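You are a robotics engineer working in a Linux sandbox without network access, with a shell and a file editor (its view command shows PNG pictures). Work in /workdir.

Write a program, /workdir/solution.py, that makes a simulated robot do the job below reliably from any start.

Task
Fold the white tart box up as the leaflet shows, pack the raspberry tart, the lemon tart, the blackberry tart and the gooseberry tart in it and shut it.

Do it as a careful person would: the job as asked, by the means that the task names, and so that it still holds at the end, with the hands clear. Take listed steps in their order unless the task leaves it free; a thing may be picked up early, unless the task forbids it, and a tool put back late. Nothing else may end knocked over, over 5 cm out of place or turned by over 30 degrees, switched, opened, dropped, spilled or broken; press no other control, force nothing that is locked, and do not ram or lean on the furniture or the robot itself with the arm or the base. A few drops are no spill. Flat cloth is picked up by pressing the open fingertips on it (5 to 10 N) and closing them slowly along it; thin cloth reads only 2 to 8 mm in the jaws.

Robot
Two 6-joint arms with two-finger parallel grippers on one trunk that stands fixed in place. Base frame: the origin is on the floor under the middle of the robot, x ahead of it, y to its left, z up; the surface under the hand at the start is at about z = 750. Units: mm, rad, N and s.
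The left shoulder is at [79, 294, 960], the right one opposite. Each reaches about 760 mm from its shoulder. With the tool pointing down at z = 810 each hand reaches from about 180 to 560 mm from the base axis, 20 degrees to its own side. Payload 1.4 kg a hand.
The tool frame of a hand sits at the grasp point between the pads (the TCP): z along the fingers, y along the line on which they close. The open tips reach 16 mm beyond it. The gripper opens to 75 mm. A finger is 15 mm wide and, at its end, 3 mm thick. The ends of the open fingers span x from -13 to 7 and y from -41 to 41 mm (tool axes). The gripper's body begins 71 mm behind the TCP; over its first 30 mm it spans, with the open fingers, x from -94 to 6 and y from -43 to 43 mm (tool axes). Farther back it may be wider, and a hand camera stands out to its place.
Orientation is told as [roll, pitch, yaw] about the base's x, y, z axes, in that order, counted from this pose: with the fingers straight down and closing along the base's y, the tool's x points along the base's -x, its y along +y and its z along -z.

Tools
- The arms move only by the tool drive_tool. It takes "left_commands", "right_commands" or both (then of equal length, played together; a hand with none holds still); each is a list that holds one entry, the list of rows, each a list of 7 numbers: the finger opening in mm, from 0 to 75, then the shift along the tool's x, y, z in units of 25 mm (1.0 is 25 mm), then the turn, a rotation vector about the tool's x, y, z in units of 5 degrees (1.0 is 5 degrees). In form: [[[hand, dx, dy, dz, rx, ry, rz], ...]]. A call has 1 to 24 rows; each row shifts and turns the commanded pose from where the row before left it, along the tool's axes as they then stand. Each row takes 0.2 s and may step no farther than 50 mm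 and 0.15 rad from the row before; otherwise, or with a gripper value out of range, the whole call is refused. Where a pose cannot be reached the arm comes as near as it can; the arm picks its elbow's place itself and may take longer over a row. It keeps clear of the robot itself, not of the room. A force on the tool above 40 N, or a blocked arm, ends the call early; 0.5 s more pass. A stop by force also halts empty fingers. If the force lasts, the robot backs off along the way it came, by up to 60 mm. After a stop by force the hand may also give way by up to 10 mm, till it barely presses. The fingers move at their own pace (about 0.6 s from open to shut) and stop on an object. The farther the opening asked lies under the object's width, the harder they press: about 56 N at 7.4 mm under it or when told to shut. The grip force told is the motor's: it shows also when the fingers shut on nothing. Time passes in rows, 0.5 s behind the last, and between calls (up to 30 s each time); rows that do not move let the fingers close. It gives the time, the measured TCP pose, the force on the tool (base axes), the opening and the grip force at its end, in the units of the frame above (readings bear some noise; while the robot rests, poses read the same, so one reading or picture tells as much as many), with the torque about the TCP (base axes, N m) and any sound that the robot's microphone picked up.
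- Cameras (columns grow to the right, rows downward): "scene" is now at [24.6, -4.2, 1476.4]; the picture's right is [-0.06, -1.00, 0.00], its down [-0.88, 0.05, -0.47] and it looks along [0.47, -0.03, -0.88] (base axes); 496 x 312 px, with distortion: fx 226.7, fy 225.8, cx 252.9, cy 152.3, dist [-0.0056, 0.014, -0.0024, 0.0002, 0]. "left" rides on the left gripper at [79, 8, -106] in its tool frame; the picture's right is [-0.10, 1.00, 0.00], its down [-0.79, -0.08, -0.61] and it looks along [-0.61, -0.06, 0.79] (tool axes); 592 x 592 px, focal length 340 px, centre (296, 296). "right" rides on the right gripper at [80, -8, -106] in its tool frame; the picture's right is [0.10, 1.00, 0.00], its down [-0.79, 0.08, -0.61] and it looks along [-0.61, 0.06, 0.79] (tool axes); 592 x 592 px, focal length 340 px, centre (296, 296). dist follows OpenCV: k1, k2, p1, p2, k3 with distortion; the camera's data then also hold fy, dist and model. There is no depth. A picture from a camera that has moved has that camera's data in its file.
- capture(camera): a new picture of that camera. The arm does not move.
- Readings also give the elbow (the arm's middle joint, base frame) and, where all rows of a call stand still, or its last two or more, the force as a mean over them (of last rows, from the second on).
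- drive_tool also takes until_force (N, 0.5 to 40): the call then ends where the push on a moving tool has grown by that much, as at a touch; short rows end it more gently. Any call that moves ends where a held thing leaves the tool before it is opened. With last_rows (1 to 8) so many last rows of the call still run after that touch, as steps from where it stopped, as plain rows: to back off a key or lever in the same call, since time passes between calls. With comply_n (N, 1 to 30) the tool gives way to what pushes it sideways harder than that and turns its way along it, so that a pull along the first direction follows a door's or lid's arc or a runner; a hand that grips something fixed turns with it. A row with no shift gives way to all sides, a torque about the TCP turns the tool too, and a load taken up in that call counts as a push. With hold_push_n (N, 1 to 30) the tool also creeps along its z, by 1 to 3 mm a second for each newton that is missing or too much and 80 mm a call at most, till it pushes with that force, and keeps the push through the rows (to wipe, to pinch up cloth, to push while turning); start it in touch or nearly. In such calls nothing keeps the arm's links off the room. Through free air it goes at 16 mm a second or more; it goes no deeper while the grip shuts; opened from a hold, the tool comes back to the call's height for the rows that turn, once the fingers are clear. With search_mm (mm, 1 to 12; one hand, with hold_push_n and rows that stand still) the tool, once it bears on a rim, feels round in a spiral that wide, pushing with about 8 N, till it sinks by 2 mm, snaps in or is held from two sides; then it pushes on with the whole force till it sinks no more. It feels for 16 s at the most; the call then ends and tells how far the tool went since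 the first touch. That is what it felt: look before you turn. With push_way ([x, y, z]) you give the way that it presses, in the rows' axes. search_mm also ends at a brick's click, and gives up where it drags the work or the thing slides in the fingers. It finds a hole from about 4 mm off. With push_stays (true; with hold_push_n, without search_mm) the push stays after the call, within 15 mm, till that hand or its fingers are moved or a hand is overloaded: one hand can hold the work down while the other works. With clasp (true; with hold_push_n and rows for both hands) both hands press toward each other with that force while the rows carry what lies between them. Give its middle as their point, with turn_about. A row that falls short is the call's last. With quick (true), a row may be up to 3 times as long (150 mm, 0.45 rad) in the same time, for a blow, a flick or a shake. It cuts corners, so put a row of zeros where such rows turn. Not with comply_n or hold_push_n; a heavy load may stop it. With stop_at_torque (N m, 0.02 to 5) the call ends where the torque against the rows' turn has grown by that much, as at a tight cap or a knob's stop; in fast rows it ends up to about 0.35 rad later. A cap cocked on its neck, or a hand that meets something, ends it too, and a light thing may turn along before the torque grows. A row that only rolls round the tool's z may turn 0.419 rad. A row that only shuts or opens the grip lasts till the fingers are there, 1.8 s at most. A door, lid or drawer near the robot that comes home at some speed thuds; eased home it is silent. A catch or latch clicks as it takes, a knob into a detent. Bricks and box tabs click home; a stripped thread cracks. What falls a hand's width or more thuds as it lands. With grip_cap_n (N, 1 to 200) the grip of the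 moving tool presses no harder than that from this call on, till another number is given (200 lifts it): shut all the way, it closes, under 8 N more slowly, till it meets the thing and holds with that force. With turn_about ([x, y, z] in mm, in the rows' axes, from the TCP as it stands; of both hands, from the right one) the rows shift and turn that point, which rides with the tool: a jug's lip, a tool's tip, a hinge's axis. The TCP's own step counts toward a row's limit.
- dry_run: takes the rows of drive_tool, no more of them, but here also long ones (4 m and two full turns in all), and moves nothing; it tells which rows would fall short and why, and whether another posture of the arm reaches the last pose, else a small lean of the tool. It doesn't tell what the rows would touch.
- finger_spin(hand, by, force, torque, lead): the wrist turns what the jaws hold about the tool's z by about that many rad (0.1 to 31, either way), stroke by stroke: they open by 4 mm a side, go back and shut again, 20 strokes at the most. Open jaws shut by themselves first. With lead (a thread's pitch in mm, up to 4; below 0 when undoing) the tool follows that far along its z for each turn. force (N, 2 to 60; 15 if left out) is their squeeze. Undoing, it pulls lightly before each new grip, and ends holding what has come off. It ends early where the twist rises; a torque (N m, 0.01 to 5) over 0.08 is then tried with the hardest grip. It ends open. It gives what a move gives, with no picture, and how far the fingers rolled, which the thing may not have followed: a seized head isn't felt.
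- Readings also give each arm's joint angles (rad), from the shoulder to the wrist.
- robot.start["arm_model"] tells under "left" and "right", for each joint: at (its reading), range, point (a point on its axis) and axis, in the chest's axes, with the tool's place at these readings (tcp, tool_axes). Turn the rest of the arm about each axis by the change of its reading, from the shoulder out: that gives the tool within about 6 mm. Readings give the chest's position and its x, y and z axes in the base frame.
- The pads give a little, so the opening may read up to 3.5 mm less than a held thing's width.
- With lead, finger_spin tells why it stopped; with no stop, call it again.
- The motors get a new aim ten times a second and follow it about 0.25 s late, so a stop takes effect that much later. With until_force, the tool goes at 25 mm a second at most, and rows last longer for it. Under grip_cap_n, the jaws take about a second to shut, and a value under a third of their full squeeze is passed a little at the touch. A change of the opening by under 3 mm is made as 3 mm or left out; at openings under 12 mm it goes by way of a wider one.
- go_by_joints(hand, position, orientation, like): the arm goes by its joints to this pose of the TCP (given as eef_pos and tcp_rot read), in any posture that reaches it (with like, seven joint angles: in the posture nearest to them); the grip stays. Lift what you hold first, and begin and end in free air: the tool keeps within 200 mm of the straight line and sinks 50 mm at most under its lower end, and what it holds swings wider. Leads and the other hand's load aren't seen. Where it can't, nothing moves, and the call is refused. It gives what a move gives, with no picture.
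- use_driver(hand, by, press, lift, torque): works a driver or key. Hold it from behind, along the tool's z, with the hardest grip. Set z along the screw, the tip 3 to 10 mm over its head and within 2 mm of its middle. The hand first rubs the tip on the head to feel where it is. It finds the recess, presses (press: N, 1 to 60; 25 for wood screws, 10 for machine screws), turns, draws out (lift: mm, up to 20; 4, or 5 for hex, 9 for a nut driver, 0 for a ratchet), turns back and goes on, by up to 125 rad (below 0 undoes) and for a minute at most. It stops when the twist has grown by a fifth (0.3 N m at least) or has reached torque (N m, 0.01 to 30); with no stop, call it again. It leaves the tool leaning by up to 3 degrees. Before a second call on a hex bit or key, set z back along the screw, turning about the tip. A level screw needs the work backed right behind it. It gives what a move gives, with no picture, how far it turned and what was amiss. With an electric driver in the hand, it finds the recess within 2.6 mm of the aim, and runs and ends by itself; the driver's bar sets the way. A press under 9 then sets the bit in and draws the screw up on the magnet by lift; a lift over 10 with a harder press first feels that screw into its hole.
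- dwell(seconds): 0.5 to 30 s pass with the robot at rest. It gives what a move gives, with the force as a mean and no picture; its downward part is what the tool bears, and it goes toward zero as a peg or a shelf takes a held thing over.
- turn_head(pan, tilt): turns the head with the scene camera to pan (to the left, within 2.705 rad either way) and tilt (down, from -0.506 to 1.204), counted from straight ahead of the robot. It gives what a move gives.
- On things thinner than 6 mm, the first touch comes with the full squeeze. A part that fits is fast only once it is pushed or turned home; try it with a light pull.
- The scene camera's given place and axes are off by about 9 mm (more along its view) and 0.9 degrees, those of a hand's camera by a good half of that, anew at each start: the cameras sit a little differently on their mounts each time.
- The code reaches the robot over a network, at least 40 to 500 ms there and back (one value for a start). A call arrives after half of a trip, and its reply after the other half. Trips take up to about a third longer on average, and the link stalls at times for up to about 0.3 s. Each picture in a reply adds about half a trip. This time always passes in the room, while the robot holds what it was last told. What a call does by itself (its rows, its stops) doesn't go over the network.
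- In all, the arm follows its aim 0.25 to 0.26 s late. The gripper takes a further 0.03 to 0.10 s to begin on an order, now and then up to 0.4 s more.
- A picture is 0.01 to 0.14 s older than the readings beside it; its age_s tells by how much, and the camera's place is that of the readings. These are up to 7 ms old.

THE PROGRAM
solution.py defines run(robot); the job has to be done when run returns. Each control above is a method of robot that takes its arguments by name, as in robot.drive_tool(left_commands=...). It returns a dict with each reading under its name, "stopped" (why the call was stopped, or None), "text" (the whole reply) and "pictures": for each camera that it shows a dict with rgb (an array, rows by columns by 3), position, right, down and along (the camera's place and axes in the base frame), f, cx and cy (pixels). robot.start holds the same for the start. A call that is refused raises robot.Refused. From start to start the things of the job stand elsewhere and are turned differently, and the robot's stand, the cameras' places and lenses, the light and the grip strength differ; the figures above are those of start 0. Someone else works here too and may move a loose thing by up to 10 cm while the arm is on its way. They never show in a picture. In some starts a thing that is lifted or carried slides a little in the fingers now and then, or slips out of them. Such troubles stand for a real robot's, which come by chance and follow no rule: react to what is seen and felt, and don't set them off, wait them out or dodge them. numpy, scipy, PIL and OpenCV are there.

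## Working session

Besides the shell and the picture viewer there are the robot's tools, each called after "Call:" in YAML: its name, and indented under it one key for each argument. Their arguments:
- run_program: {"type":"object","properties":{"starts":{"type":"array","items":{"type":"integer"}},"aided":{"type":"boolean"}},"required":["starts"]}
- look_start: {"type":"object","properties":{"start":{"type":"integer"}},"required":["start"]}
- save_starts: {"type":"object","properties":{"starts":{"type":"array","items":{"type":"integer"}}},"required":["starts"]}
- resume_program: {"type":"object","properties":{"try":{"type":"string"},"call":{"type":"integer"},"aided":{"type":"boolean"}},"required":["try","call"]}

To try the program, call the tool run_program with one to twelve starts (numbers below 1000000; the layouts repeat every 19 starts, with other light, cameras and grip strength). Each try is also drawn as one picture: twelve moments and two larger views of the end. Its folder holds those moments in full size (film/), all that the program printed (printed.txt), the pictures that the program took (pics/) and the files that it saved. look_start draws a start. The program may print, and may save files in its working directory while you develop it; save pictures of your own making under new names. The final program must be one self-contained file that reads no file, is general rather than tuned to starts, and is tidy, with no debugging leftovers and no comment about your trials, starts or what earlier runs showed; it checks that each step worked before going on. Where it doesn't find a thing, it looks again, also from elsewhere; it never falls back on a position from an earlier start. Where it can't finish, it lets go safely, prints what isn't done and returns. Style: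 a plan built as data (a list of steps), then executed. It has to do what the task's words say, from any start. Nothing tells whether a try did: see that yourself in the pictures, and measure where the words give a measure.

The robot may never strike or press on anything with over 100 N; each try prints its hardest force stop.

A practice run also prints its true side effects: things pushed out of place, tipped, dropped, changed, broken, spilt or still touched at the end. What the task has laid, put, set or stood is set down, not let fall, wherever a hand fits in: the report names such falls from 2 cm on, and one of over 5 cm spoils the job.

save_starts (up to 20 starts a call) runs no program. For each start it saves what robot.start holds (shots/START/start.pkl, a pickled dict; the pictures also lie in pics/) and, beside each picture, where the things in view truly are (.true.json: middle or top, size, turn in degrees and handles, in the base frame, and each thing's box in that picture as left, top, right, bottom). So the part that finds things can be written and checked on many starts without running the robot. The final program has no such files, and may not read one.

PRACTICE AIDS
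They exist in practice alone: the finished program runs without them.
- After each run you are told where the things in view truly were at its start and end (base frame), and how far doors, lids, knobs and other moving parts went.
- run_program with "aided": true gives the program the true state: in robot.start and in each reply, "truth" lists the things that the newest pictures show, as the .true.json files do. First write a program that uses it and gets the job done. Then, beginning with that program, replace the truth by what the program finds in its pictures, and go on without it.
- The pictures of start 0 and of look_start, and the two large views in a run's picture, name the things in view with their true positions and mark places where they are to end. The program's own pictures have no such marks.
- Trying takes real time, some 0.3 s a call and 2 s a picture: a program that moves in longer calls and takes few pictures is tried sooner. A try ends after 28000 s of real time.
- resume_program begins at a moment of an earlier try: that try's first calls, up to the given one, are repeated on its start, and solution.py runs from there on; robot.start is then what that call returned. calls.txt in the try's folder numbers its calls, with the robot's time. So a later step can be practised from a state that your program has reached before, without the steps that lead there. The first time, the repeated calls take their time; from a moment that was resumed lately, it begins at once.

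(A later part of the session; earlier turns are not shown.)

```bash
cd /workdir; cat devf.py; cat dry.py; cat ed.py; cat b.py; cat L; ls runs | tail -20
```

```text
# ===== DEV HOOKS (not part of the final program)
import pickle, io, base64, builtins, time, traceback
builtins.DEVG = globals(); RESUME = FIRST = None; SPLIT = 0; TRIES = 9; UPTO = 99; DEV = {'n': 0, 'A': {}, 'B': None, 'T': {}, 'step': 0}
np.set_printoptions(linewidth=200, suppress=True, precision=1)
SHORT = {'right side': 'NS', 'left side': 'FS', 'right front ear': 'NFe', 'left front ear': 'FFe', 'right back ear': 'NBe', 'left back ear': 'FBe',
         'front wall': 'FW', 'wall top': 'WT', 'inner wall': 'IW', 'back wall': 'BW', 'lid': 'LID', 'right lid wing': 'NW', 'left lid wing': 'FWg', 'lid flap': 'FL'}
MINE = {'NS': 'near side', 'FS': 'far side', 'NFe': 'near front ear', 'FFe': 'far front ear', 'NBe': 'near back ear', 'FBe': 'far back ear', 'FW': 'front wall', 'WT': 'wall top', 'IW': 'inner wall', 'BW': 'back wall', 'LID': 'lid', 'NW': 'near wing', 'FWg': 'far wing', 'FL': 'flap'}
INV = {v: k for k, v in MINE.items()}
def say(*a):
    with open('log.txt', 'a') as f: print(*a, file=f)
def I(v): return str(np.round(v).astype(int).tolist()).replace(' ', '')
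def learn(r):
    for t in r.get('truth', []):
        n = t['name']
        if n == 'white tart box': DEV['B'] = t
        elif 'now' in t and n[15:] in SHORT: DEV['A'][SHORT[n[15:]]] = t['now']
        elif n.endswith(' tart') or 'sheet' in n: DEV['T'][n.split()[0]] = t
def tframe():
    b = DEV['B']; return b and Frame(b['centre'][0], b['centre'][1], b['yaw'] % 360 - 180)
def tstate():
    b = DEV['B']
    return (f"B{I(tframe().values)}" + (f"z{b['centre'][2]:.0f}" if b['centre'][2] > 753 else '') + ' ' + ' '.join(f"{k}{v:.0f}" for k, v in sorted(DEV['A'].items()) if abs(v) >= 1.5)) if b else ''
def dump(o):
    with open('rec.pkl', 'ab') as f: pickle.dump(o, f)
_call = Rig.call
def call(self, control, **kw):
    _call(self, control, **kw); DEV['n'] += 1; r = self.reply; learn(r)
    dump(dict(n=DEV['n'], control=control, r={k: v for k, v in r.items() if k != 'pictures'}))
    extra = [l for l in r['text'].split('\n') if 'heard' in l or 'out of reach' in l]
    if r['stopped'] or extra: say(f"!#{DEV['n']}", (r['stopped'] or '')[:110], *extra)
    if control == 'dwell': say(f" #{DEV['n']} dwell", tstate())
Rig.call = call
_go = Rig.go
def go(self, hand, *a, **kw):
    if SPLIT and len(a) > 1 and kw.get('speed', 99) <= SPLIT:
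        for p in a[:-1]: go(self, hand, p, **{**kw, 'rest': 0})
        a = a[-1:]
    try: _go(self, hand, *a, **kw)
    finally:
        r = self.reply; g, w = self.goal(hand), self.where(hand)
        say(f" #{DEV['n']} {hand[0]} g{I(g.tip)} e{I(w.tip - g.tip)} w{w.width:.1f} G{r[hand + '_gripper_force']:.0f} F{I(np.array(r[hand + '_contact_force']) @ self.box.rotation)}", tstate())
Rig.go = go
Rig.note_gap = lambda self, hand, gap: gap < 10 and say('! travel gap', hand, round(gap))
_view = Rig.view
def view(self, camera):
    v = _view(self, camera); DEV['view'] = v
    dump(dict(n=DEV['n'], control='view', camera=camera, png=cv2.imencode('.png', v.rgb)[1], focal=v.focal, centre=v.centre, pose=v.pose, hidden=np.packbits(v.hidden), backed=np.packbits(v.backed),
              usual=self.tints.get(camera), box=self.box.values, angles=self.shape.angles, B=DEV['B'], A=dict(DEV['A']), T=dict(DEV['T']), step=DEV['step']))
    return v
Rig.view = view
_locate = locate
def locate(view, box, shape, reach, swing, unsure):
    dump(dict(n=DEV['n'], control='locate', args=(reach, swing, unsure)))
    try: f = _locate(view, box, shape, reach, swing, unsure)
    except Trouble: say(f"? #{DEV['n']} locate failed r{reach}", tstate()); raise
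    t = tframe()
    say(f"= #{DEV['n']} {'scene' if view.size[0] < 500 else 'hand'} r{reach} share{f.share:.2f} len{f.length:.0f} moved{I(f.box.values - box.values)}", f"err{I(f.box.values - t.values)} cam{I(f.pose[0] - view.pose[0])}" if t else I(f.box.values),
        *[f"{INV[k]}={f.shape[k]:.0f}/{DEV['A'].get(INV[k], -99):.0f}" for k in INV if k in unsure or (t and abs(f.shape[k] - DEV['A'].get(INV[k], f.shape[k])) > 6)])
    return f
locate.__globals__['locate'] = locate
def traced(name, text):
    f = globals()[name]
    def g(*a, **k):
        t = time.process_time(); o = f(*a, **k); t = time.process_time() - t
        say(f"* {name}", text(o, *a, **k), f"{t:.0f}s" if t > 3 else ''); return o
    globals()[name] = g
def otext(rig, o):
    d = o.detail; d = d[0] if isinstance(d, tuple) else d; d = getattr(d, 'grip', d)
    return f"{o.hand} comfort{rig.comfort([rig.box], [o])[0, 0]:.0f} cost{o.cost:.0f} " + (f"{d.name} al{d.along:.0f} lean{d.lean:.0f} f{d.flip}" if isinstance(d, Grip) else f"z{I(o.poses[-1].rotation[:, 2] * 100)} x{I(o.poses[-1].rotation[:, 0] * 100)} at{I(o.poses[-1].tip)}")
traced('choose', lambda o, rig, *a: otext(rig, o))
traced('take_side_to', lambda o, rig, *a: otext(rig, o))
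traced('best_route', lambda o, rig, *a: otext(rig, o))
traced('beside', lambda o, rig, options, busy, part=slice(None): otext(rig, o) + f" gap{gap_between(arm_balls(rig, o)[part], arm_balls(rig, busy).reshape(-1, 4)).min():.0f}")
traced('best_place', lambda o, rig, demands, hint, *a: f"{I(rig.box.values)}->{I(o.values)} hint{hint} worth{I([rig.worth([o], d).max() for d in demands])} space{free_space(rig, [o], ON_TABLE)[0]:.0f}")
traced('fit_errors', lambda o, arms, guess: f"moved{I(o.values - guess.values)} " + (f"err{(o.values - tframe().values).round(1)} " if DEV['B'] else '') + ' '.join(f"{a.hand} n{len(a.sightings)} rms{np.sqrt(np.mean(a.misfits(a.errors, o)[15:] ** 2)):.1f} tips{a.tips is not None}" for a in arms))
traced('find_tarts', lambda o, rig, v: ' '.join(f"{k[0]}{I(p[:2] - DEV['T'][k]['centre'][:2]) if k in DEV['T'] else I(p[:2])}" for k, p in rig.tarts.items()) + f" sheet{rig.sheet is not None and I(rig.sheet[:2])}")
traced('spot_tarts', lambda o, rig, hand, near: ' '.join(f"{k[0]}{I(p[:2])}" + (f"/{I(tframe().local(DEV['T'][k]['centre']))}" if k in DEV['T'] else '') for k, p in o.items()))
_CLS = {k: v for k, v in globals().items() if isinstance(v, type) and v.__module__ == Rig.__module__}
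class _P(pickle.Pickler):
    def persistent_id(s, o): return 'robot' if o is DEV.get('robot') else None
    def reducer_override(s, o):
        if isinstance(o, type) and _CLS.get(o.__name__) is o: return eval, (f"__import__('builtins').DEVG['_CLS']['{o.__name__}']",)
        return NotImplemented
def checkpoint(rig, i):
    import zlib
    r = copy(rig); r.reply = {k: v for k, v in rig.reply.items() if k != 'pictures'}; r.last_views = {}
    for h, v in rig.last_views.items():
        v = copy(v); v.rgb = v.tint = v.tone = None; v.dark = v.backed = v.hidden; r.last_views[h] = v
    f = io.BytesIO(); _P(f).dump((r, {k: v for k, v in DEV.items() if k not in ('robot', 'view')}))
    open(f"ck_{i:02d}_{DEV['n']}.pkl", 'wb').write(zlib.compress(f.getvalue()))
_carry_out = carry_out
def carry_out(rig, step):
    i = DEV['step'] = PLAN0.index(step); checkpoint(rig, i); say(f"== {i} {step.name} #{DEV['n']} t{rig.reply['t']:.0f}", tstate())
    return _carry_out(rig, step)
_recover = recover
def recover(rig, step):
    DEV['f'] = DEV.get('f', 0) + 1
    if DEV['f'] >= TRIES: raise KeyError('enough')
    return _recover(rig, step)
_print = print
def print(*a, **k):
    if 'file' not in k: say('!!', *a)
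    _print(*a, **k)
_run, _Rig, PLAN0 = run, Rig, list(PLAN)
def run(robot):
    import zlib
    DEV['robot'] = robot; learn(robot.start); g = globals(); first = 0
    if RESUME:
        class U(pickle.Unpickler):
            def persistent_load(s, pid): return robot
        rig, d = U(io.BytesIO(zlib.decompress(base64.b64decode(RESUME)))).load(); DEV.update(d); rig.__dict__.setdefault('attempt', 0); first = d['step'] if FIRST is None else FIRST
    else: rig = Rig(robot)
    PLAN[:] = PLAN0[first:UPTO]; g['Rig'] = lambda r: rig
    try: _run(robot)
    except KeyError as e: say('!! CRASH', '' if 'enough' in str(e) else traceback.format_exc()[-900:])
    except Exception: say('!! CRASH', traceback.format_exc()[-900:])
    finally: g['Rig'] = _Rig
    if UPTO < len(PLAN0): DEV['step'] = UPTO; checkpoint(rig, UPTO)
    say(f"== end #{DEV['n']} t{rig.reply['t']:.0f}", tstate())
_see_lid = see_lid
def see_lid(rig):
    _see_lid(rig); say('* see_lid', I([rig.shape[k] for k in (*HINGES, 'flap')]), tstate())
"""dry.py RUN STEP [upto]: plays the plan from a checkpoint on an ideal robot with ideal sight (planner check)"""
import sys,os,glob,pickle,base64,time,numpy as np,types
from scipy.spatial.transform import Rotation as R
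run,step=sys.argv[1],int(sys.argv[2]); ck=None if run[0]=='L' else sorted(glob.glob('/workdir/runs/'+run.replace('/','_start')+('' if '/' in run else '*')+f'/ck_{step:02d}_*.pkl'))[-1]
src='\n\n'.join(open(f).read() for f in sorted(glob.glob('/workdir/fin/[0-9]*.py')))+'\n\n'+open('/workdir/devf.py').read()
d=f'/tmp/dry{os.getpid()}'; os.makedirs(d); os.chdir(d); open('s.py','w').write(src)
G={'__name__':'sol'}; exec(compile(src,d+'/s.py','exec'),G); G['RESUME']=ck and base64.b64encode(open(ck,'rb').read()); G['UPTO']=int(sys.argv[3]) if len(sys.argv)>3 else 99
G['checkpoint']=lambda *a:None; G['dump']=lambda o:None; G['tstate']=lambda:''; G['_print']=lambda *a,**k:print(*a,**k) if 'file' in k else None
import re
def bad(l):
    if l.startswith('=='): S['step']=l.split()[1]; return False
    m=re.search(r'comfort(-?\d+) cost(-?\d+)',l); g=re.search(r'gap(-?\d+)',l); w=re.search(r'worth\[(.*)\] space(-?\d+)',l)
    b=l[0]=='!' or l[0]==' ' or (m and (int(m[1])<7 or int(m[2])>11)) or (g and int(g[1])<31) or (w and (min(map(int,w[1].split(',')))<5 or int(w[2])<8))
    if b: print(S['step'],re.sub(r' [zx]\[.*?\]| hint\(.*?\)','',l.strip())[:110])
    return False
S={}; Rig=G['_Rig']
def call(rig,control,**k):
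    S['rig']=rig; r=rig.reply=dict(rig.reply); r['text']=''; r['stopped']=None; G['DEV']['n']+=1; r['t']+=0.8+k.get('seconds',0)
    rig.clicks=2
    for h in G['HANDS']:
        for row in k.get(h+'_commands',[[]])[0]:
            assert np.linalg.norm(row[1:4])*25<=50 and np.linalg.norm(row[4:])*np.radians(5)<=.15,row
            r['t']+=.2; r[h+'_width']=max(row[0],45 if rig.arms[h].cap==2.5 else 2.5 if rig.arms[h].cap>30 else 65); r[h+'_gripper_force']=53
_go=G['_go']
def go(rig,h,*a,**k):
    _go(rig,h,*a,**k); arm=rig.arms[h]; r=rig.reply; q=np.array(r[h+'_joint angles']); q[G['Chain'].JOINTS]=arm.q
    p,m=arm.chain.forward(arm.q)[:2]; r[h+'_joint angles']=q; r[h+'_eef_pos']=p; r[h+'_tcp_rot']=R.from_matrix(m@G['DOWN']).as_euler('xyz')
    o=rig.arms[G['OTHER'][h]]; b=arm.balls(arm.q,arm.goal.width); g=G['gap_between'](b,o.balls(o.q,o.goal.width)); room=np.degrees(arm.chain.room(arm.q)); bg=G['body_gap'](b[:-7]); rg=rig.room.gap(b)
    if g<25 or room<1.5 or bg<28 or (rg<5 and G['DEV']['step'] not in range(15,20)): G['say'](f"! tight {h} arms{g:.0f} joints{room:.1f} body{bg:.0f} things{rg:.0f} at{G['I'](rig.goal(h).tip)}")
G['_go']=go; Rig.call=call
Rig.sight=lambda *a,**k:None
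def survey(rig,*a,**k): rig.park(*G['HANDS'])
Rig.survey=survey
G['find_tarts']=lambda rig,v:None
G['see_lid']=lambda rig:rig.inspect({})
G['spot_tarts']=lambda rig,h,near:{k:rig.box.local(p) for k,p in rig.all_tarts().items()}
G['FIRST']=int(os.environ['F']) if 'F' in os.environ else None
start={}
if not ck:
    import json
    n=run[1:]; start=pickle.load(open(f'/workdir/shots/{n}/start.pkl','rb')); T={t['name']:t for cam in ('right','left','scene') for t in json.load(open(f'/workdir/shots/{n}/pics/000_{cam}.true.json'))['things']}
    def setup(rig):
        b=T['white tart box']; rig.box=G['Frame'](*b['centre'][:2],b['yaw']%360-180); G['dump']=lambda o:None
        for h in G['HANDS']: rig.view(h)
        v=rig.view('scene'); room=rig.room=G['Room'](v,rig.box,rig.shape); sh=T['small baking sheet']; rig.sheet=np.array(sh['centre'],float)
        room.things|=np.abs(G['Frame'](*sh['centre'][:2],sh['yaw']).local(room.GROUND)[...,:2]).max(-1)<88; room.bare&=~room.things; room.sort_things(rig.sheet,[])
        rig.tarts={k:np.array(T[k+' tart']['centre'],float) for k in G['FILLINGS'] if k+' tart' in T}; rig.park(*G['HANDS'])
    G['PLAN0'][:2]=[G['Step']('setup',setup),G['Step']('nothing',lambda r:None)]
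t=time.time(); G['run'](types.SimpleNamespace(start=start)); 
print(''.join(l[:int(os.environ.get('W',150))].rstrip()+'\n' for l in open('log.txt') if not l.startswith(' #') and (not os.environ.get('Q') or bad(l))),'cpu',round(time.time()-t)); os.system(f'rm -r {d}')
import glob
def rep(a,b):
    fs=[f for f in glob.glob('/workdir/fin/[0-9]*.py') if a in open(f).read()]
    assert len(fs)==1 and open(fs[0]).read().count(a)==1,(len(fs),a[:70])
    s=open(fs[0]).read(); open(fs[0],'w').write(s.replace(a,b))
def redef(name,text):
    """replaces a top-level def/class or a method (name='    def x')"""
    import re
    ind=len(name)-len(name.lstrip()); pat=re.compile(r'^'+re.escape(name)+r'\b.*?(?=^\n+^ {0,%d}\S|\Z)'%ind,re.S|re.M)
    fs=[f for f in glob.glob('/workdir/fin/[0-9]*.py') if pat.search(open(f).read())]; assert len(fs)==1,(name,fs)
    s=open(fs[0]).read(); assert len(pat.findall(s))==1,name
    open(fs[0],'w').write(pat.sub(lambda m:text.strip('\n')+'\n',s))
"""b.py [final] [upto=N] [RUN STEP]: builds solution.py from fin/ (+ dev hooks, + checkpoint)"""
import sys,glob,base64
A=sys.argv[1:]; s='\n\n'.join(open(f).read() for f in sorted(glob.glob('fin/[0-9]*.py')))
if 'final' not in A:
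    s+='\n\n'+open('devf.py').read()
    for a in [a for a in A if '=' in a]: s+="\n"+a.upper()+"\n"; A.remove(a)
    if A:
        f=sorted(glob.glob('runs/'+A[0].replace('/','_start')+('' if '/' in A[0] else '*')+f'/ck_{int(A[1]):02d}_*.pkl'))[-1]; print(f)
        s+=f"\nRESUME={base64.b64encode(open(f,'rb').read())!r}\n"
open('solution.py','w').write(s); compile(s,'s','exec')
#!/bin/bash
# L PATTERN [grep -v regex] [tail]: logs of runs
for d in $(ls -d /workdir/runs/${1}*); do echo "--- $(basename $d)"; grep -vE "${2:-^ #}" $d/log.txt | tail -n ${3:-60} | cut -c1-${W:-170}; done
091_start14
092_start14
093_start14
094_start14
095_start0
095_start14
095_start3
095_start9
096_start0
097_start0
098_start0
099_start0
100_start0
101_start0
102_start14
103_start3
104_start14
105_start9
106_start9
107_start9
```

```bash
cd /workdir; cp -r fin fin_107; cat fin/4_room*; sed -n 1,324p fin/3_vision.py | grep -n "def \|^class " 
```

```text
def plan_grid(centre, reach, step, height):
    """A square of level points; the first index goes along x."""
    span = spread_of(reach, step)
    x, y = np.meshgrid(centre[0] + span, centre[1] + span, indexing="ij")
    return np.dstack([x, y, np.full(x.shape, float(height))])


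def opened(mask, size):
    return cv2.morphologyEx(mask.astype(np.uint8), cv2.MORPH_OPEN, np.ones((size, size), np.uint8)) > 0


def best_run(votes, inside):
    """The ends of that stretch round an index whose votes sum highest."""
    total = np.r_[0, np.cumsum(votes)]
    return total[:inside].argmin(), inside + total[inside:].argmax()


class Room:
    """A map of the table top and of what stands on it besides the box."""

    STEP = 5.0
    GROUND = plan_grid((400, -100), 750, STEP, TABLE)

    def __init__(self, view, box, shape):
        pixels, seen = view.project(self.GROUND), view.shows(self.GROUND, border=8)
        card = view.at(cv2.dilate(view.silhouette(box, shape).astype(np.uint8), np.ones((7, 7), np.uint8)), pixels) > 0
        green, blue = np.moveaxis(view.at(view.tint, pixels) - view.wood, -1, 0)
        contrast = view.white - view.wood
        plain = (np.abs(green - blue * contrast[0] / contrast[1]) < 0.1) & (blue > -0.45) & ~view.at(view.dark, pixels)
        wood = opened(seen & plain & (cv2.medianBlur(blue, 5) < 0.42 * contrast[1]), 4)
        votes = np.select([~seen | card, wood, plain], [0.05, 1.0, -0.25], -1.0)
        row, column = self.cells(box.origin)
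        right, left = best_run(votes[row - 20:row + 60].sum(0), column)
        front = best_run(votes[:, right:left].sum(1), row)[0]
        table = np.zeros(wood.shape, bool)
        table[front:, right:left] = True
        self.depth = (distance_transform_edt(table) - distance_transform_edt(~table)) * self.STEP
        self.things = opened(seen & ~wood & ~card & (self.depth > 15), 6)
        self.bare, self.obstacles = table & ~self.things & (self.GROUND[..., 0] < 800), []

    def sort_things(self, sheet, tarts):
        """Takes what lies about the baking sheet and the tarts as low and all else as tall; gives the sheet's middle."""
        def about_it(middle, reach):
            return self.things & (np.linalg.norm(self.GROUND[..., :2] - middle[:2], axis=-1) < reach)

        for _ in range(4):
            low = about_it(sheet, 150)
            sheet = self.GROUND[low].mean(0) if low.any() else sheet
        low = np.any([low] + [about_it(tart, 140) for tart in tarts if np.linalg.norm(tart - sheet) > 100], 0)
        self.obstacles = [(distance_transform_edt(~part) * self.STEP, TABLE + height)
                          for part, height in ((low, 25), (self.things & ~low, 280)) if part.any()]
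        return sheet

    def cells(self, points):
        cells = (points[..., :2] - self.GROUND[0, 0, :2]) / self.STEP + 0.5
        return tuple(np.moveaxis(np.clip(cells, 0, len(self.GROUND) - 1).astype(int), -1, 0))

    def is_wood(self, points):
        return self.bare[self.cells(points)]

    def gap(self, balls):
        """How far balls are from the things on the table."""
        gaps, cells = np.full(balls.shape[:-1], 200.0), self.cells(balls)
        for chart, top in self.obstacles:
            gaps = np.minimum(gaps, np.hypot(chart[cells], np.maximum(balls[..., 2] - top, 0)) - balls[..., 3])
        return gaps.min(-1)


TART_RADIUS, RIM = 26.5, 21.5
# Each filling's green and blue against red, counted from the white card's, and how far the light may change them.
FILLINGS = {"raspberry": ((-0.9, -1.0), (0.17, 0.15)), "lemon": ((-0.16, -0.8), (0.055, 0.3)),
            "blackberry": ((-0.45, -0.28), (0.14, 0.16)), "gooseberry": ((0.06, -0.85), (0.055, 0.25))}
Disc = namedtuple("Disc", "contrast middle tint")


def find_discs(view, centre, reach, height):
    """Round coloured spots of a tart's size at this height, on something grey or white or on the bare table."""
    step = 2.0 if reach < 150 else 3.0
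    points = plan_grid(centre, reach + 40, step, height)
    columns, rows = np.moveaxis(view.project(points).astype(np.float32), -1, 0)
    tint = np.maximum(cv2.remap(view.tint, columns, rows, cv2.INTER_LINEAR) - view.white, -1.1)
    seen, radius = view.shows(points) * 1.0, np.linalg.norm(plan_grid((0, 0), 40, step, 0), axis=-1)

    def mean(image, inner, outer):
        ring = (inner <= radius) & (radius <= outer)
        return cv2.filter2D(image, -1, ring / ring.sum(), borderType=cv2.BORDER_REPLICATE)

    def seen_mean(image, inner, outer):
        return mean(image * seen, inner, outer) / np.maximum(mean(seen, inner, outer), 0.3)

    filling = np.dstack([seen_mean(tint[..., k], 0, 15) for k in (0, 1)])
    wood, colour = view.wood - view.white, np.minimum(np.linalg.norm(tint, axis=-1), 0.7)
    strange = np.minimum(np.linalg.norm((tint - wood) * [2, 1], axis=-1), 0.5) * (colour > 0.25)
    on_grey, on_wood = (seen_mean(image, 0, 24) - seen_mean(image, 30, 38) for image in (colour, strange))
    contrast = np.maximum(on_grey, 0.7 * on_wood * (seen_mean(colour, 30, 38) > 0.8 * np.linalg.norm(wood)))
    contrast *= (mean(seen, 0, 24) > 0.85) & (np.linalg.norm(points[..., :2] - centre[:2], axis=-1) < reach)
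    discs = []
    while len(discs) < 16 and contrast.max() > 0.1:
        best = np.unravel_index(contrast.argmax(), contrast.shape)
        discs.append(Disc(contrast[best], points[best], filling[best]))
        contrast[np.linalg.norm(points - points[best], axis=-1) < 45] = 0
    return discs


def centred(view, middle):
    """The middle of a tart's top near this point, from the edges of its filling and rim, and how round they are."""
    points = plan_grid(middle, 54, 1.0, middle[2])
    columns, rows = np.moveaxis(view.project(points).astype(np.float32), -1, 0)
    image = cv2.GaussianBlur(np.log(cv2.remap(view.rgb, columns, rows, cv2.INTER_LINEAR) + np.float32(25)), (0, 0), 0.7)
    slopes = np.gradient(image, axis=0) + 1j * np.gradient(image, axis=1)
    edges = (slopes ** 2).sum(2) / ((np.abs(slopes) ** 2).sum(2) + 0.004) * view.shows(points)
    offsets = plan_grid((0, 0), 28, 1.0, 0) @ [1, 1j, 0]
    rings = np.exp(-2j * np.angle(offsets)) * np.interp(abs(offsets), (18.5, 20.7, 22.5, 24, 26, 28), (0, 1, 0, 0, 0.7, 0))
    roundness = (cv2.filter2D(edges.real, -1, rings.real) - cv2.filter2D(edges.imag, -1, rings.imag))[28:-28, 28:-28]
    best = np.unravel_index(roundness.argmax(), roundness.shape)
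    return points[28:-28, 28:-28][best], roundness[best] / abs(rings).sum()


def likeness(disc, name):
    """How much a spot looks like this tart; above zero it may be it."""
    tint, spread = FILLINGS[name]
    return min(disc.contrast, 0.35) - 0.05 * np.linalg.norm((disc.tint - tint) / spread)


def name_tarts(discs, last):
    """Shares the tarts' names out among the spots by their colour and by where they were last; gives their middles."""
    worths = np.zeros((len(FILLINGS), len(discs) + len(FILLINGS)))
    for (i, name), (k, disc) in product(enumerate(FILLINGS), enumerate(discs)):
        worths[i, k] = likeness(disc, name) - np.interp(np.linalg.norm((disc.middle - last[name])[:2]), (65, 130, 220), (0, 0.13, 0.35))
    return {name: discs[k].middle for name, k in zip(FILLINGS, linear_sum_assignment(-worths)[1]) if k < len(discs)}
4:def project(points, pose, focal, centre):
9:class View:
12:    def __init__(self, picture):
31:    def project(self, points, pose=None):
34:    def at(self, image, pixels):
39:    def shows(self, points, pose=None, border=4):
44:    def hide(self, balls):
55:    def back(self, is_wood):
62:    def grade(self, is_wood, usual=None):
73:    def bright_part(self, box, shape, pose=None):
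78:    def silhouette(self, box, shape, pose=None, names=PANELS):
90:def in_front(polygon, position, along):
102:class Outline:
105:    def __init__(self, view, pose, box, shape, skip=()):
108:        def pixels_of(shift):
120:        def all_in(mask, *offsets):
133:    def nearest_steps(self, view, reach):
145:class Fit:
151:    def __init__(self, view, box, shape, slack, loose=(), skip=()):
158:    def support(self):
163:    def departure(self, change):
168:    def motions(self, outline):
175:    def misses(self, outline, found, motions, change):
187:    def refine(self, *reaches):
209:    def foresee(self):
217:    def likely(self, shape, name, angles):
228:def spread_of(reach, step):
232:def align(view, box, shape, reach, swing, skip=()):
264:def locate(view, box, shape, reach, swing, unsure):
275:    def attempt(guess, start):
280:    def merit(fit):
297:def ambiguity(view, box, shape, unsure):
309:def find_finger_tips(pictures):
```

```bash
cd /workdir; sed -n 1,235p fin/3_vision.py
```

```text
# ---------------------------------------------------------------- seeing


def project(points, pose, focal, centre):
    local = (points - pose[0]) @ pose[1]
    return local[..., :2] / np.maximum(local[..., 2:], 1e-3) * focal + centre


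class View:
    """A picture without distortion, its camera's pose and how unsure that is (rad, mm)."""

    def __init__(self, picture):
        self.focal = float(picture["f"])
        self.centre = np.array([picture["cx"], picture["cy"]], float)
        self.rgb = np.ascontiguousarray(picture["rgb"])
        if "dist" in picture:
            lens = np.array([[self.focal, 0, self.centre[0]], [0, picture["fy"], self.centre[1]], [0, 0, 1]])
            plain = np.array([[self.focal, 0, self.centre[0]], [0, self.focal, self.centre[1]], [0, 0, 1]])
            self.rgb = cv2.undistort(self.rgb, lens, np.array(picture["dist"], float), None, plain)
        axes = np.array([picture["right"], picture["down"], picture["along"]]).T
        self.pose, self.spread = (np.array(picture["position"], float), orthonormal(axes)), np.repeat([0.02, 5.0], 3)
        self.size = np.array(self.rgb.shape[1::-1])
        light = np.log(cv2.GaussianBlur(self.rgb.astype(np.float32), (0, 0), 0.7) + 10)
        # Green and blue against red: these tell the card from the wood also in shadows.
        self.tint = light[..., 1:] - light[..., :1]
        bright = light.max(2)
        self.dark = cv2.dilate((bright < np.percentile(bright, 75) - 1.0).astype(np.uint8), np.ones((3, 3), np.uint8)) > 0
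        self.hidden, self.backed = np.zeros(self.rgb.shape[:2], bool), np.ones(self.rgb.shape[:2], bool)
        self.tone, self.wood, self.white = None, np.array([-0.22, -0.6]), np.array([-0.08, -0.2])

    def project(self, points, pose=None):
        return project(points, pose or self.pose, self.focal, self.centre)

    def at(self, image, pixels):
        """An image's values at these pixels, or at the nearest ones in it."""
        columns, rows = np.moveaxis(np.clip(pixels + 0.5, 0, self.size - 1).astype(int), -1, 0)
        return image[rows, columns]

    def shows(self, points, pose=None, border=4):
        """Whether points lie in the picture and not behind the robot."""
        pixels = self.project(points, pose)
        return ((pixels > border) & (pixels < self.size - 1 - border)).all(-1) & ~self.at(self.hidden, pixels)

    def hide(self, balls):
        """Marks what these balls cover."""
        mask, depths = self.hidden.astype(np.uint8), (balls[:, :3] - self.pose[0]) @ self.pose[1][:, 2]
        for pixel, depth, radius in zip(self.project(balls[:, :3]), depths, balls[:, 3]):
            if depth > radius + 5:
                stretch = np.hypot(1, np.linalg.norm(pixel - self.centre) / self.focal)
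                if stretch < 3:
                    size = int(self.focal * radius * stretch / np.sqrt(depth ** 2 - radius ** 2)) + 1
                    cv2.circle(mask, (int(pixel[0]), int(pixel[1])), size, 1, -1)
        self.hidden = mask > 0

    def back(self, is_wood):
        """Finds the pixels with bare table behind them."""
        pixels = np.stack(np.meshgrid(*(np.arange(3.5, count, 8) for count in self.size)), -1)
        rays = np.dstack([(pixels - self.centre) / self.focal, np.ones(pixels.shape[:2])]) @ self.pose[1].T
        wood = is_wood(self.pose[0] + rays * (TABLE - self.pose[0][2]) / np.minimum(rays[..., 2:], -1e-3))
        self.backed = cv2.resize(wood.astype(np.uint8), tuple(self.size), interpolation=cv2.INTER_NEAREST) > 0

    def grade(self, is_wood, usual=None):
        """Sets the tone: 0 for wood, 1 for card. Where one of them hardly shows, the camera's usual tints serve."""
        self.back(is_wood)
        tints = self.tint[self.backed & ~self.hidden & ~self.dark & (self.tint[..., 1] > -1.1)]
        if len(tints) > 500:
            level = np.percentile(tints[:, 1], [8, 97]).mean()
            self.wood, self.white = (np.median(tints[side * (tints[:, 1] - level) >= 0], 0) for side in (-1, 1))
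        if usual is not None and (len(tints) <= 500 or np.abs([self.wood, self.white] - usual).max() > 0.12):
            self.wood, self.white = usual
        self.tone = (self.tint[..., 1] - self.wood[1]) / max(self.white[1] - self.wood[1], 0.15)

    def bright_part(self, box, shape, pose=None):
        """The pixels that are sure to look like card."""
        shaded = shape.shaded(box.local((pose or self.pose)[0]))
        return self.silhouette(box, shape, pose) & ~self.silhouette(box, shape, pose, shaded)

    def silhouette(self, box, shape, pose=None, names=PANELS):
        """The pixels that the card covers."""
        position, rotation = pose or self.pose
        mask = np.zeros(self.hidden.shape, np.uint8)
        for faces in shape.solids(names):
            corners = [corner for face in faces for corner in in_front(box.world(face), position, rotation[:, 2])]
            if len(corners) > 2:
                pixels = np.round(self.project(np.array(corners), pose) * 4).astype(np.int32)
                cv2.fillConvexPoly(mask, cv2.convexHull(pixels), 1, shift=2)
        return mask > 0


def in_front(polygon, position, along):
    """The part of a polygon that lies before a camera."""
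    depth = (polygon - position) @ along - 15
    kept = []
    for i in range(len(polygon)):
        if depth[i - 1] * depth[i] < 0:
            kept.append(polygon[i] + (polygon[i - 1] - polygon[i]) * depth[i] / (depth[i] - depth[i - 1]))
        if depth[i] >= 0:
            kept.append(polygon[i])
    return kept


class Outline:
    """Those edge samples of the card that a camera sees against the background or against a shaded face."""

    def __init__(self, view, pose, box, shape, skip=()):
        points, out, normals = shape.edges()

        def pixels_of(shift):
            return view.project(box.world(points + shift), pose)

        pixels = pixels_of(0)
        tangent = pixels_of(np.cross(out, normals)) - pixels
        length = np.linalg.norm(tangent, axis=1) + 1e-9
        across = np.c_[-tangent[:, 1], tangent[:, 0]] / length[:, None]
        across *= np.sign(((pixels_of(out) - pixels) * across).sum(1))[:, None]
        points = points + normals * np.sign(((pixels_of(normals) - pixels) * across).sum(1))[:, None] * CARD / 2
        pixels, shaded = pixels_of(0), shape.shaded(box.local(pose[0]))
        covered, shade = view.silhouette(box, shape, pose), view.silhouette(box, shape, pose, shaded)

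        def all_in(mask, *offsets):
            return np.all([view.at(mask, pixels + offset * across) for offset in offsets], 0)

        depth = (box.world(points) - pose[0]) @ pose[1][:, 2]
        seen = view.shows(box.world(points), pose, 8) & (depth > 30) & ~np.isin(OWNERS, list(skip))
        rim = np.isin(OWNERS, shaded) & all_in(covered & ~shade, 2, 4) & all_in(shade, -2)
        seen &= rim | all_in(~covered & ~view.dark, 2, 4)
        backed, doubtful = (rim | all_in(view.backed, 3))[seen], all_in(shade, -2)[seen]
        across[rim] *= -1
        self.points, self.pixels, self.across, self.owners = points[seen], pixels[seen], across[seen], OWNERS[seen]
        self.scale, self.sure = view.focal / depth[seen], backed & ~doubtful
        self.weight = np.minimum(length[seen], 1.0) * np.where(backed, 1.0, 0.3) * np.where(doubtful, 0.6, 1.0)

    def nearest_steps(self, view, reach):
        """The strongest step from card to wood within reach (pixels) of each sample, and a weight for it."""
        offsets = np.arange(-reach - 1.5, reach + 1.51, 0.25)
        line = self.pixels[:, None] + self.across[:, None] * offsets[None, :, None]
        profile = np.maximum(map_coordinates(view.tone, [line[..., 1], line[..., 0]], order=1, mode="nearest"), -0.15)
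        steps = profile[:, :-12] - profile[:, 12:]
        best, height = steps.argmax(1), steps.max(1)
        inner = profile[np.arange(len(best)), best]
        weight = np.clip(height / 0.45, 0, 1) * (height > 0.12) * (inner > 0.25) * (best > 0) * (best < steps.shape[1] - 1)
        return self.pixels + self.across * offsets[6:-6][best][:, None], weight


class Fit:
    """The card's place and folds and the camera's pose, fitted to the card's edges in a picture.

    slack tells how unsure the place is (mm, mm, degrees), loose how unsure the named creases are (degrees).
    """

    def __init__(self, view, box, shape, slack, loose=(), skip=()):
        self.view, self.pose, self.box, self.shape = view, view.pose, box, shape
        self.loose, self.skip = dict(loose), skip
        self.first = np.r_[box.values, [shape[name] for name in self.loose]]
        self.prior = np.r_[slack, list(self.loose.values()), view.spread] ** -2.0
        self.covariance, self.share, self.length = np.diag(1 / self.prior), 0.0, 0.0

    def support(self):
        """The length of outline that is seen, less what should be seen and isn't and less for a far move."""
        moved = self.departure(0)[:3] ** 2 @ self.prior[:3]
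        return self.length * (2.5 - 1.5 / max(self.share, 0.1)) - 40 * moved

    def departure(self, change):
        """How far all unknowns have come from their first guesses."""
        own = np.r_[self.box.values, np.array([self.shape[name] for name in self.loose]) + change] - self.first
        return np.r_[own, rotvec(self.pose[1] @ self.view.pose[1].T), self.pose[0] - self.view.pose[0]]

    def motions(self, outline):
        """How each loose crease moves each sample."""
        motions = np.zeros(outline.points.shape + (len(self.loose),))
        for k, name in enumerate(self.loose):
            motions[..., k] = self.shape.motion(name, outline.points, outline.owners)
        return motions

    def misses(self, outline, found, motions, change):
        """How far the samples lie from the steps found for them, and how the unknowns move them."""
        (position, rotation), across = self.pose, outline.across
        points = self.box.world(outline.points + motions @ change)
        local = (points - position) @ rotation
        pull = np.c_[across, -(across * local[:, :2]).sum(1) / local[:, 2]] / local[:, 2:] @ rotation.T
        pull *= self.view.focal
        jac = np.c_[pull[:, :2], np.radians(np.cross(points - self.box.origin, pull)[:, 2]),
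                    np.einsum("ni,nik->nk", pull @ self.box.rotation, motions),
                    np.cross(pull, points - position), -pull]
        return ((self.view.project(points, self.pose) - found) * across).sum(1), jac

    def refine(self, *reaches):
        """Draws the outline onto the edges within ever smaller reaches (mm)."""
        for reach in reaches:
            outline = Outline(self.view, self.pose, self.box, self.shape, self.skip)
            if len(outline.points) < 10:
                self.share = self.length = 0.0
                break
            pixels = max(2.5, round(reach * np.median(outline.scale)))
            found, weight = outline.nearest_steps(self.view, pixels)
            motions, change = self.motions(outline), np.zeros(len(self.loose))
            for _ in range(3):
                miss, jac = self.misses(outline, found, motions, change)
                trust = weight * outline.weight / (4 + 4 * (miss / max(pixels / 4, 0.8, outline.scale.mean() * 0.7)) ** 2)
                self.covariance = np.linalg.inv(np.diag(self.prior) + jac.T @ (jac * trust[:, None]))
                step = -self.covariance @ (self.prior * self.departure(change) + jac.T @ (trust * miss))
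                self.box, change = Frame(*(self.box.values + step[:3])), change + step[3:-6]
                self.pose = self.pose[0] + step[-3:], turn(step[-6:-3]) @ self.pose[1]
            hits = (np.abs(miss) < 1.0 + outline.scale) & (weight > 0)
            self.length, self.share = 4.0 * hits.sum(), hits.sum() / max((hits | outline.sure).sum(), 20)
            self.shape = self.shape.but({name: self.shape[name] + more for name, more in zip(self.loose, change)})
        return self

    def foresee(self):
        """How unsure the place (mm) and creases (degrees) would stay after this picture, and the outline's length."""
        outline = Outline(self.view, self.pose, self.box, self.shape)
        jac = self.misses(outline, outline.pixels, self.motions(outline), np.zeros(len(self.loose)))[1]
        weight = outline.weight * (outline.weight > 0.3)
        information = np.diag(self.prior) + jac.T @ (jac * weight[:, None]) / 16
        return np.sqrt(np.diag(np.linalg.inv(information))[:-6]), 4 * weight.sum()

    def likely(self, shape, name, angles):
        """The three of these angles of a crease at which the card covers more card and less wood than nearby."""
        view = self.view
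        votes = np.clip((view.tone - 0.45) * 5, -1, 1) * ~(view.hidden | view.dark)
        votes = np.where(view.backed, votes, np.minimum(votes, 0))
        totals = np.array([votes[view.bright_part(self.box, shape.but({name: angle}), self.pose)].sum()
                           for angle in angles])
        peaks = np.flatnonzero((totals >= np.r_[totals[1:], -np.inf]) & (totals > np.r_[-np.inf, totals[:-1]]))
        return angles[peaks[np.argsort(-totals[peaks])[:3]]]


def spread_of(reach, step):
    return np.arange(-round(reach / step), round(reach / step) + 1) * step


def align(view, box, shape, reach, swing, skip=()):
    """Fits the card in one picture when it may have slid by reach (mm) and turned by swing (degrees)."""
    slack, outline = [reach, reach, swing], Outline(view, view.pose, box, shape, skip)
    if len(outline.points) < 10:
```

```bash
cd /workdir; sed -n 235,308p fin/3_vision.py; grep -n "def hand_balls" -A22 fin/1_chain.py; grep -n "class Pose" -A45 fin/1_chain.py
```

```text
    if len(outline.points) < 10:
        return Fit(view, box, shape, slack, skip=skip)
    scale = np.percentile(outline.scale, 75)
    step = max(min(reach / 8, 14), 2 / scale)
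    some = slice(None, None, len(outline.points) // 100 + 1)
    outward = np.c_[outline.across, np.zeros(len(outline.across))] @ view.pose[1].T @ box.rotation
    outward *= (0.8 * step * scale / outline.scale)[:, None]
    pairs = np.array([outline.points - outward, outline.points + outward])[:, some]
    pivot = np.average(outline.points, 0, outline.scale ** 2) * [1, 1, 0]
    smooth = cv2.GaussianBlur(np.clip(view.tone, 0.2, 0.7), (0, 0), 0.4 * step * scale)
    smooth[view.hidden] = smooth[[0, -1]] = smooth[:, [0, -1]] = np.nan
    shifts = np.array([(x, y, 0) for x, y in product(spread_of(reach, step), repeat=2)])
    places, scores = [], []
    for yaw in box.values[2] + spread_of(swing, step / 2.8):
        origins = box.world(pivot) + shifts - about(EZ, yaw) @ pivot
        inner, outer = view.at(smooth, view.project((pairs @ about(EZ, yaw).T)[:, None] + origins[:, None]))
        scores.append(np.nan_to_num(inner - outer) @ outline.weight[some])
        places.append(np.c_[origins[:, :2], np.full(len(origins), yaw)])
    places, scores = np.concatenate(places), np.concatenate(scores)
    fits = [Fit(view, box, shape, slack, skip=skip).refine(8, 5, 3, 2, 2)]
    while len(fits) < 5 and not (len(fits) > 1 and reach < 50 and fits[-1].share > 0.85):
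        best = places[scores.argmax()]
        scores[np.linalg.norm((places - best) * [1, 1, 2.8], axis=1) < 2.5 * step] = -np.inf
        fits.append(Fit(view, box, shape, slack, skip=skip))
        fits[-1].box = Frame(*best)
        fits[-1].refine(2 * step, 1.2 * step, 0.7 * step, 2, 2)
    return max(fits, key=Fit.support)


def locate(view, box, shape, reach, swing, unsure):
    """Fits the card in a picture; unsure gives the range of angles for creases that may be anywhere."""
    if 4 < shape["back wall"] < 75:
        unsure = {"back wall": (shape["back wall"] - 15, shape["back wall"] + 12)} | unsure
    loose = {name: 2.5 for name, panel in PANELS.items() if panel.parent and (shape[name] or shape[panel.parent])}
    loose |= {"lid": 5.0} if "back wall" in unsure else {}
    loose |= dict.fromkeys(unsure, 8.0)
    skip = {kin for name in unsure for kin in family(name)}
    rough = max((align(view, box, shape, reach, swing, left_out) for left_out in [(), skip][:1 + bool(skip)]),
                key=Fit.support)

    def attempt(guess, start):
        fit = Fit(view, box, guess, [reach, reach, swing], loose)
        fit.box, fit.pose = start.box, start.pose
        return fit.refine(7, 5, 3, 2, 2)

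    def merit(fit):
        return fit.support() - 3 * sum(min(abs(fit.shape[name] - shape[name]), 30) for name in unsure)

    best = attempt(shape, rough)
    for name, (low, high) in unsure.items():
        angles = rough.likely(best.shape, name, np.arange(low, high + 1, 4.0))
        guesses = [best.shape.but({name: angle}) for angle in angles if abs(angle - best.shape[name]) > 3]
        best = max([best] + [attempt(guess, rough) for guess in guesses], key=merit)
        if best.share < 0.85 and len(family(name)) > 1:
            guesses = [best.shape.but({name: angle}) for angle in np.arange(low, high + 1, 6.0)]
            best = max([best] + [attempt(guess, align(view, box, guess, reach, swing)) for guess in guesses], key=merit)
    tones = view.tone[view.bright_part(best.box, best.shape, best.pose) & ~view.hidden & ~view.dark]
    if best.share < 0.7 or best.length < 160 or (tones > 0.45).sum() < 0.55 * len(tones):
        raise Trouble("the box is not where it should be")
    return best


def ambiguity(view, box, shape, unsure):
    """How easily the creases' angles may be taken for quite other ones in this view."""
    own, total = view.silhouette(box, shape), 0.0
    pixel = (np.linalg.norm(box.origin - view.pose[0]) / view.focal) ** 2
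    for name, (low, high) in unsure.items():
        others = [view.silhouette(box, shape.but({name: angle})) for angle in np.arange(low, high + 1, 12)
                  if abs(angle - shape[name]) > 15]
        areas = [((other != own) & view.backed & ~view.hidden).sum() * pixel for other in others]
        total += 1500 / (min(areas, default=np.inf) + 200)
    return total


67:def hand_balls(width):
68-    """The hand as balls (x, y, z, radius) in the tool frame."""
69-    finger = [(1, 1, 12, 4), (-3, 2, 0, 7), (-1, 4, -16, 7), (-16, 4, -14, 8), (-2, 6, -34, 9), (-22, 7, -32, 10),
70-              (-38, 7, -36, 9), (-3, 10, -54, 10), (-28, 10, -54, 12), (-56, 10, -54, 11), (-84, 10, -60, 11)]
71-    balls = [(x, side * (y + width / 2), z, radius) for x, y, z, radius in finger for side in (-1, 1)]
72-    balls += [(x, y, -80, 17) for x in (-10, -44, -78) for y in (-28, 0, 28)]
73-    balls += [(-44, 0, z, 31) for z in (-112, -140, -168)] + [(15, 0, -122, 9), (45, 0, -120, 9), (79, 0, -112, 21)]
74-    return np.array(balls, float)
75-
76-
77-def gap_between(a, b):
78-    """The least distance between two sets of balls."""
79-    apart = np.linalg.norm(a[..., :, None, :3] - b[..., None, :, :3], axis=-1)
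80-    return (apart - a[..., :, None, 3] - b[..., None, :, 3]).min((-1, -2))
81-
82-
83-class Frame:
84-    """A place on the table: x, y and the turn in degrees."""
85-
86-    def __init__(self, x, y, yaw):
87-        self.values = np.array([x, y, yaw], float)
88-        self.origin, self.rotation = np.array([x, y, TABLE]), about(EZ, yaw)
89-
105:class Pose:
106-    """The middle of the finger tips, the hand's rotation, its opening and the force that it pushes with."""
107-
108-    def __init__(self, tip, rotation, width=0.0, push=(0, 0, 0)):
109-        self.tip, self.rotation = np.array(tip, float), rotation
110-        self.width, self.push = float(width), np.array(push, float)
111-
112-    def but(self, tip=None, width=None, push=None, shift=(0, 0, 0)):
113-        return Pose(np.add(self.tip if tip is None else tip, shift), self.rotation,
114-                    self.width if width is None else width, self.push if push is None else push)
115-
116-    def back(self, length):
117-        """The same pose, drawn back along the fingers."""
118-        return self.but(shift=-length * self.rotation[:, 2])
119-
120-    def toward(self, other, share):
121-        rotation = self.rotation @ turn(rotvec(self.rotation.T @ other.rotation) * share)
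122-        return Pose(self.tip + (other.tip - self.tip) * share, rotation,
123-                    self.width + (other.width - self.width) * share, self.push + (other.push - self.push) * share)
124-
125-    def seen_from(self, frame, own):
126-        """This pose of the frame own, told in another frame."""
127-        change = frame.rotation.T @ own.rotation
128-        return Pose(frame.local(own.world(self.tip)), change @ self.rotation, self.width, change @ self.push)
129-
130-    def balls(self):
131-        """The hand, and the wrist whichever way it is bent."""
132-        balls = np.r_[hand_balls(self.width + 3), [(-44, 0, -168, 48)]]
133-        balls[:, :3] = (balls[:, :3] - TIP) @ self.rotation.T + self.tip
134-        return balls
135-
136-
137-def read_pose(reply, hand):
138-    rotation = Rotation.from_euler("xyz", reply[hand + "_tcp_rot"]).as_matrix() @ DOWN
139-    return np.array(reply[hand + "_eef_pos"], float), rotation
140-
141-
142-class Chain:
143-    """The kinematics of one arm as its motors read it."""
144-
145-    JOINTS = [0, 1, 3, 4, 5, 6]
146-    # The give of each joint in rad per N m: in its motor, which the readings show, and behind it, which they don't.
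147-    GIVE = np.array([1 / 300] * 3 + [1 / 11] * 3)
148-    HIDDEN_GIVE = np.array([0.0012, 0.0012, 0.0016, 0.0065, 0.0065, 0.0065])
149-    # How far friction lets each joint trail its command.
150-    FRICTION = np.array([0.0005, 0.003, 0.003, 0.008, 0.009, 0.009])
```

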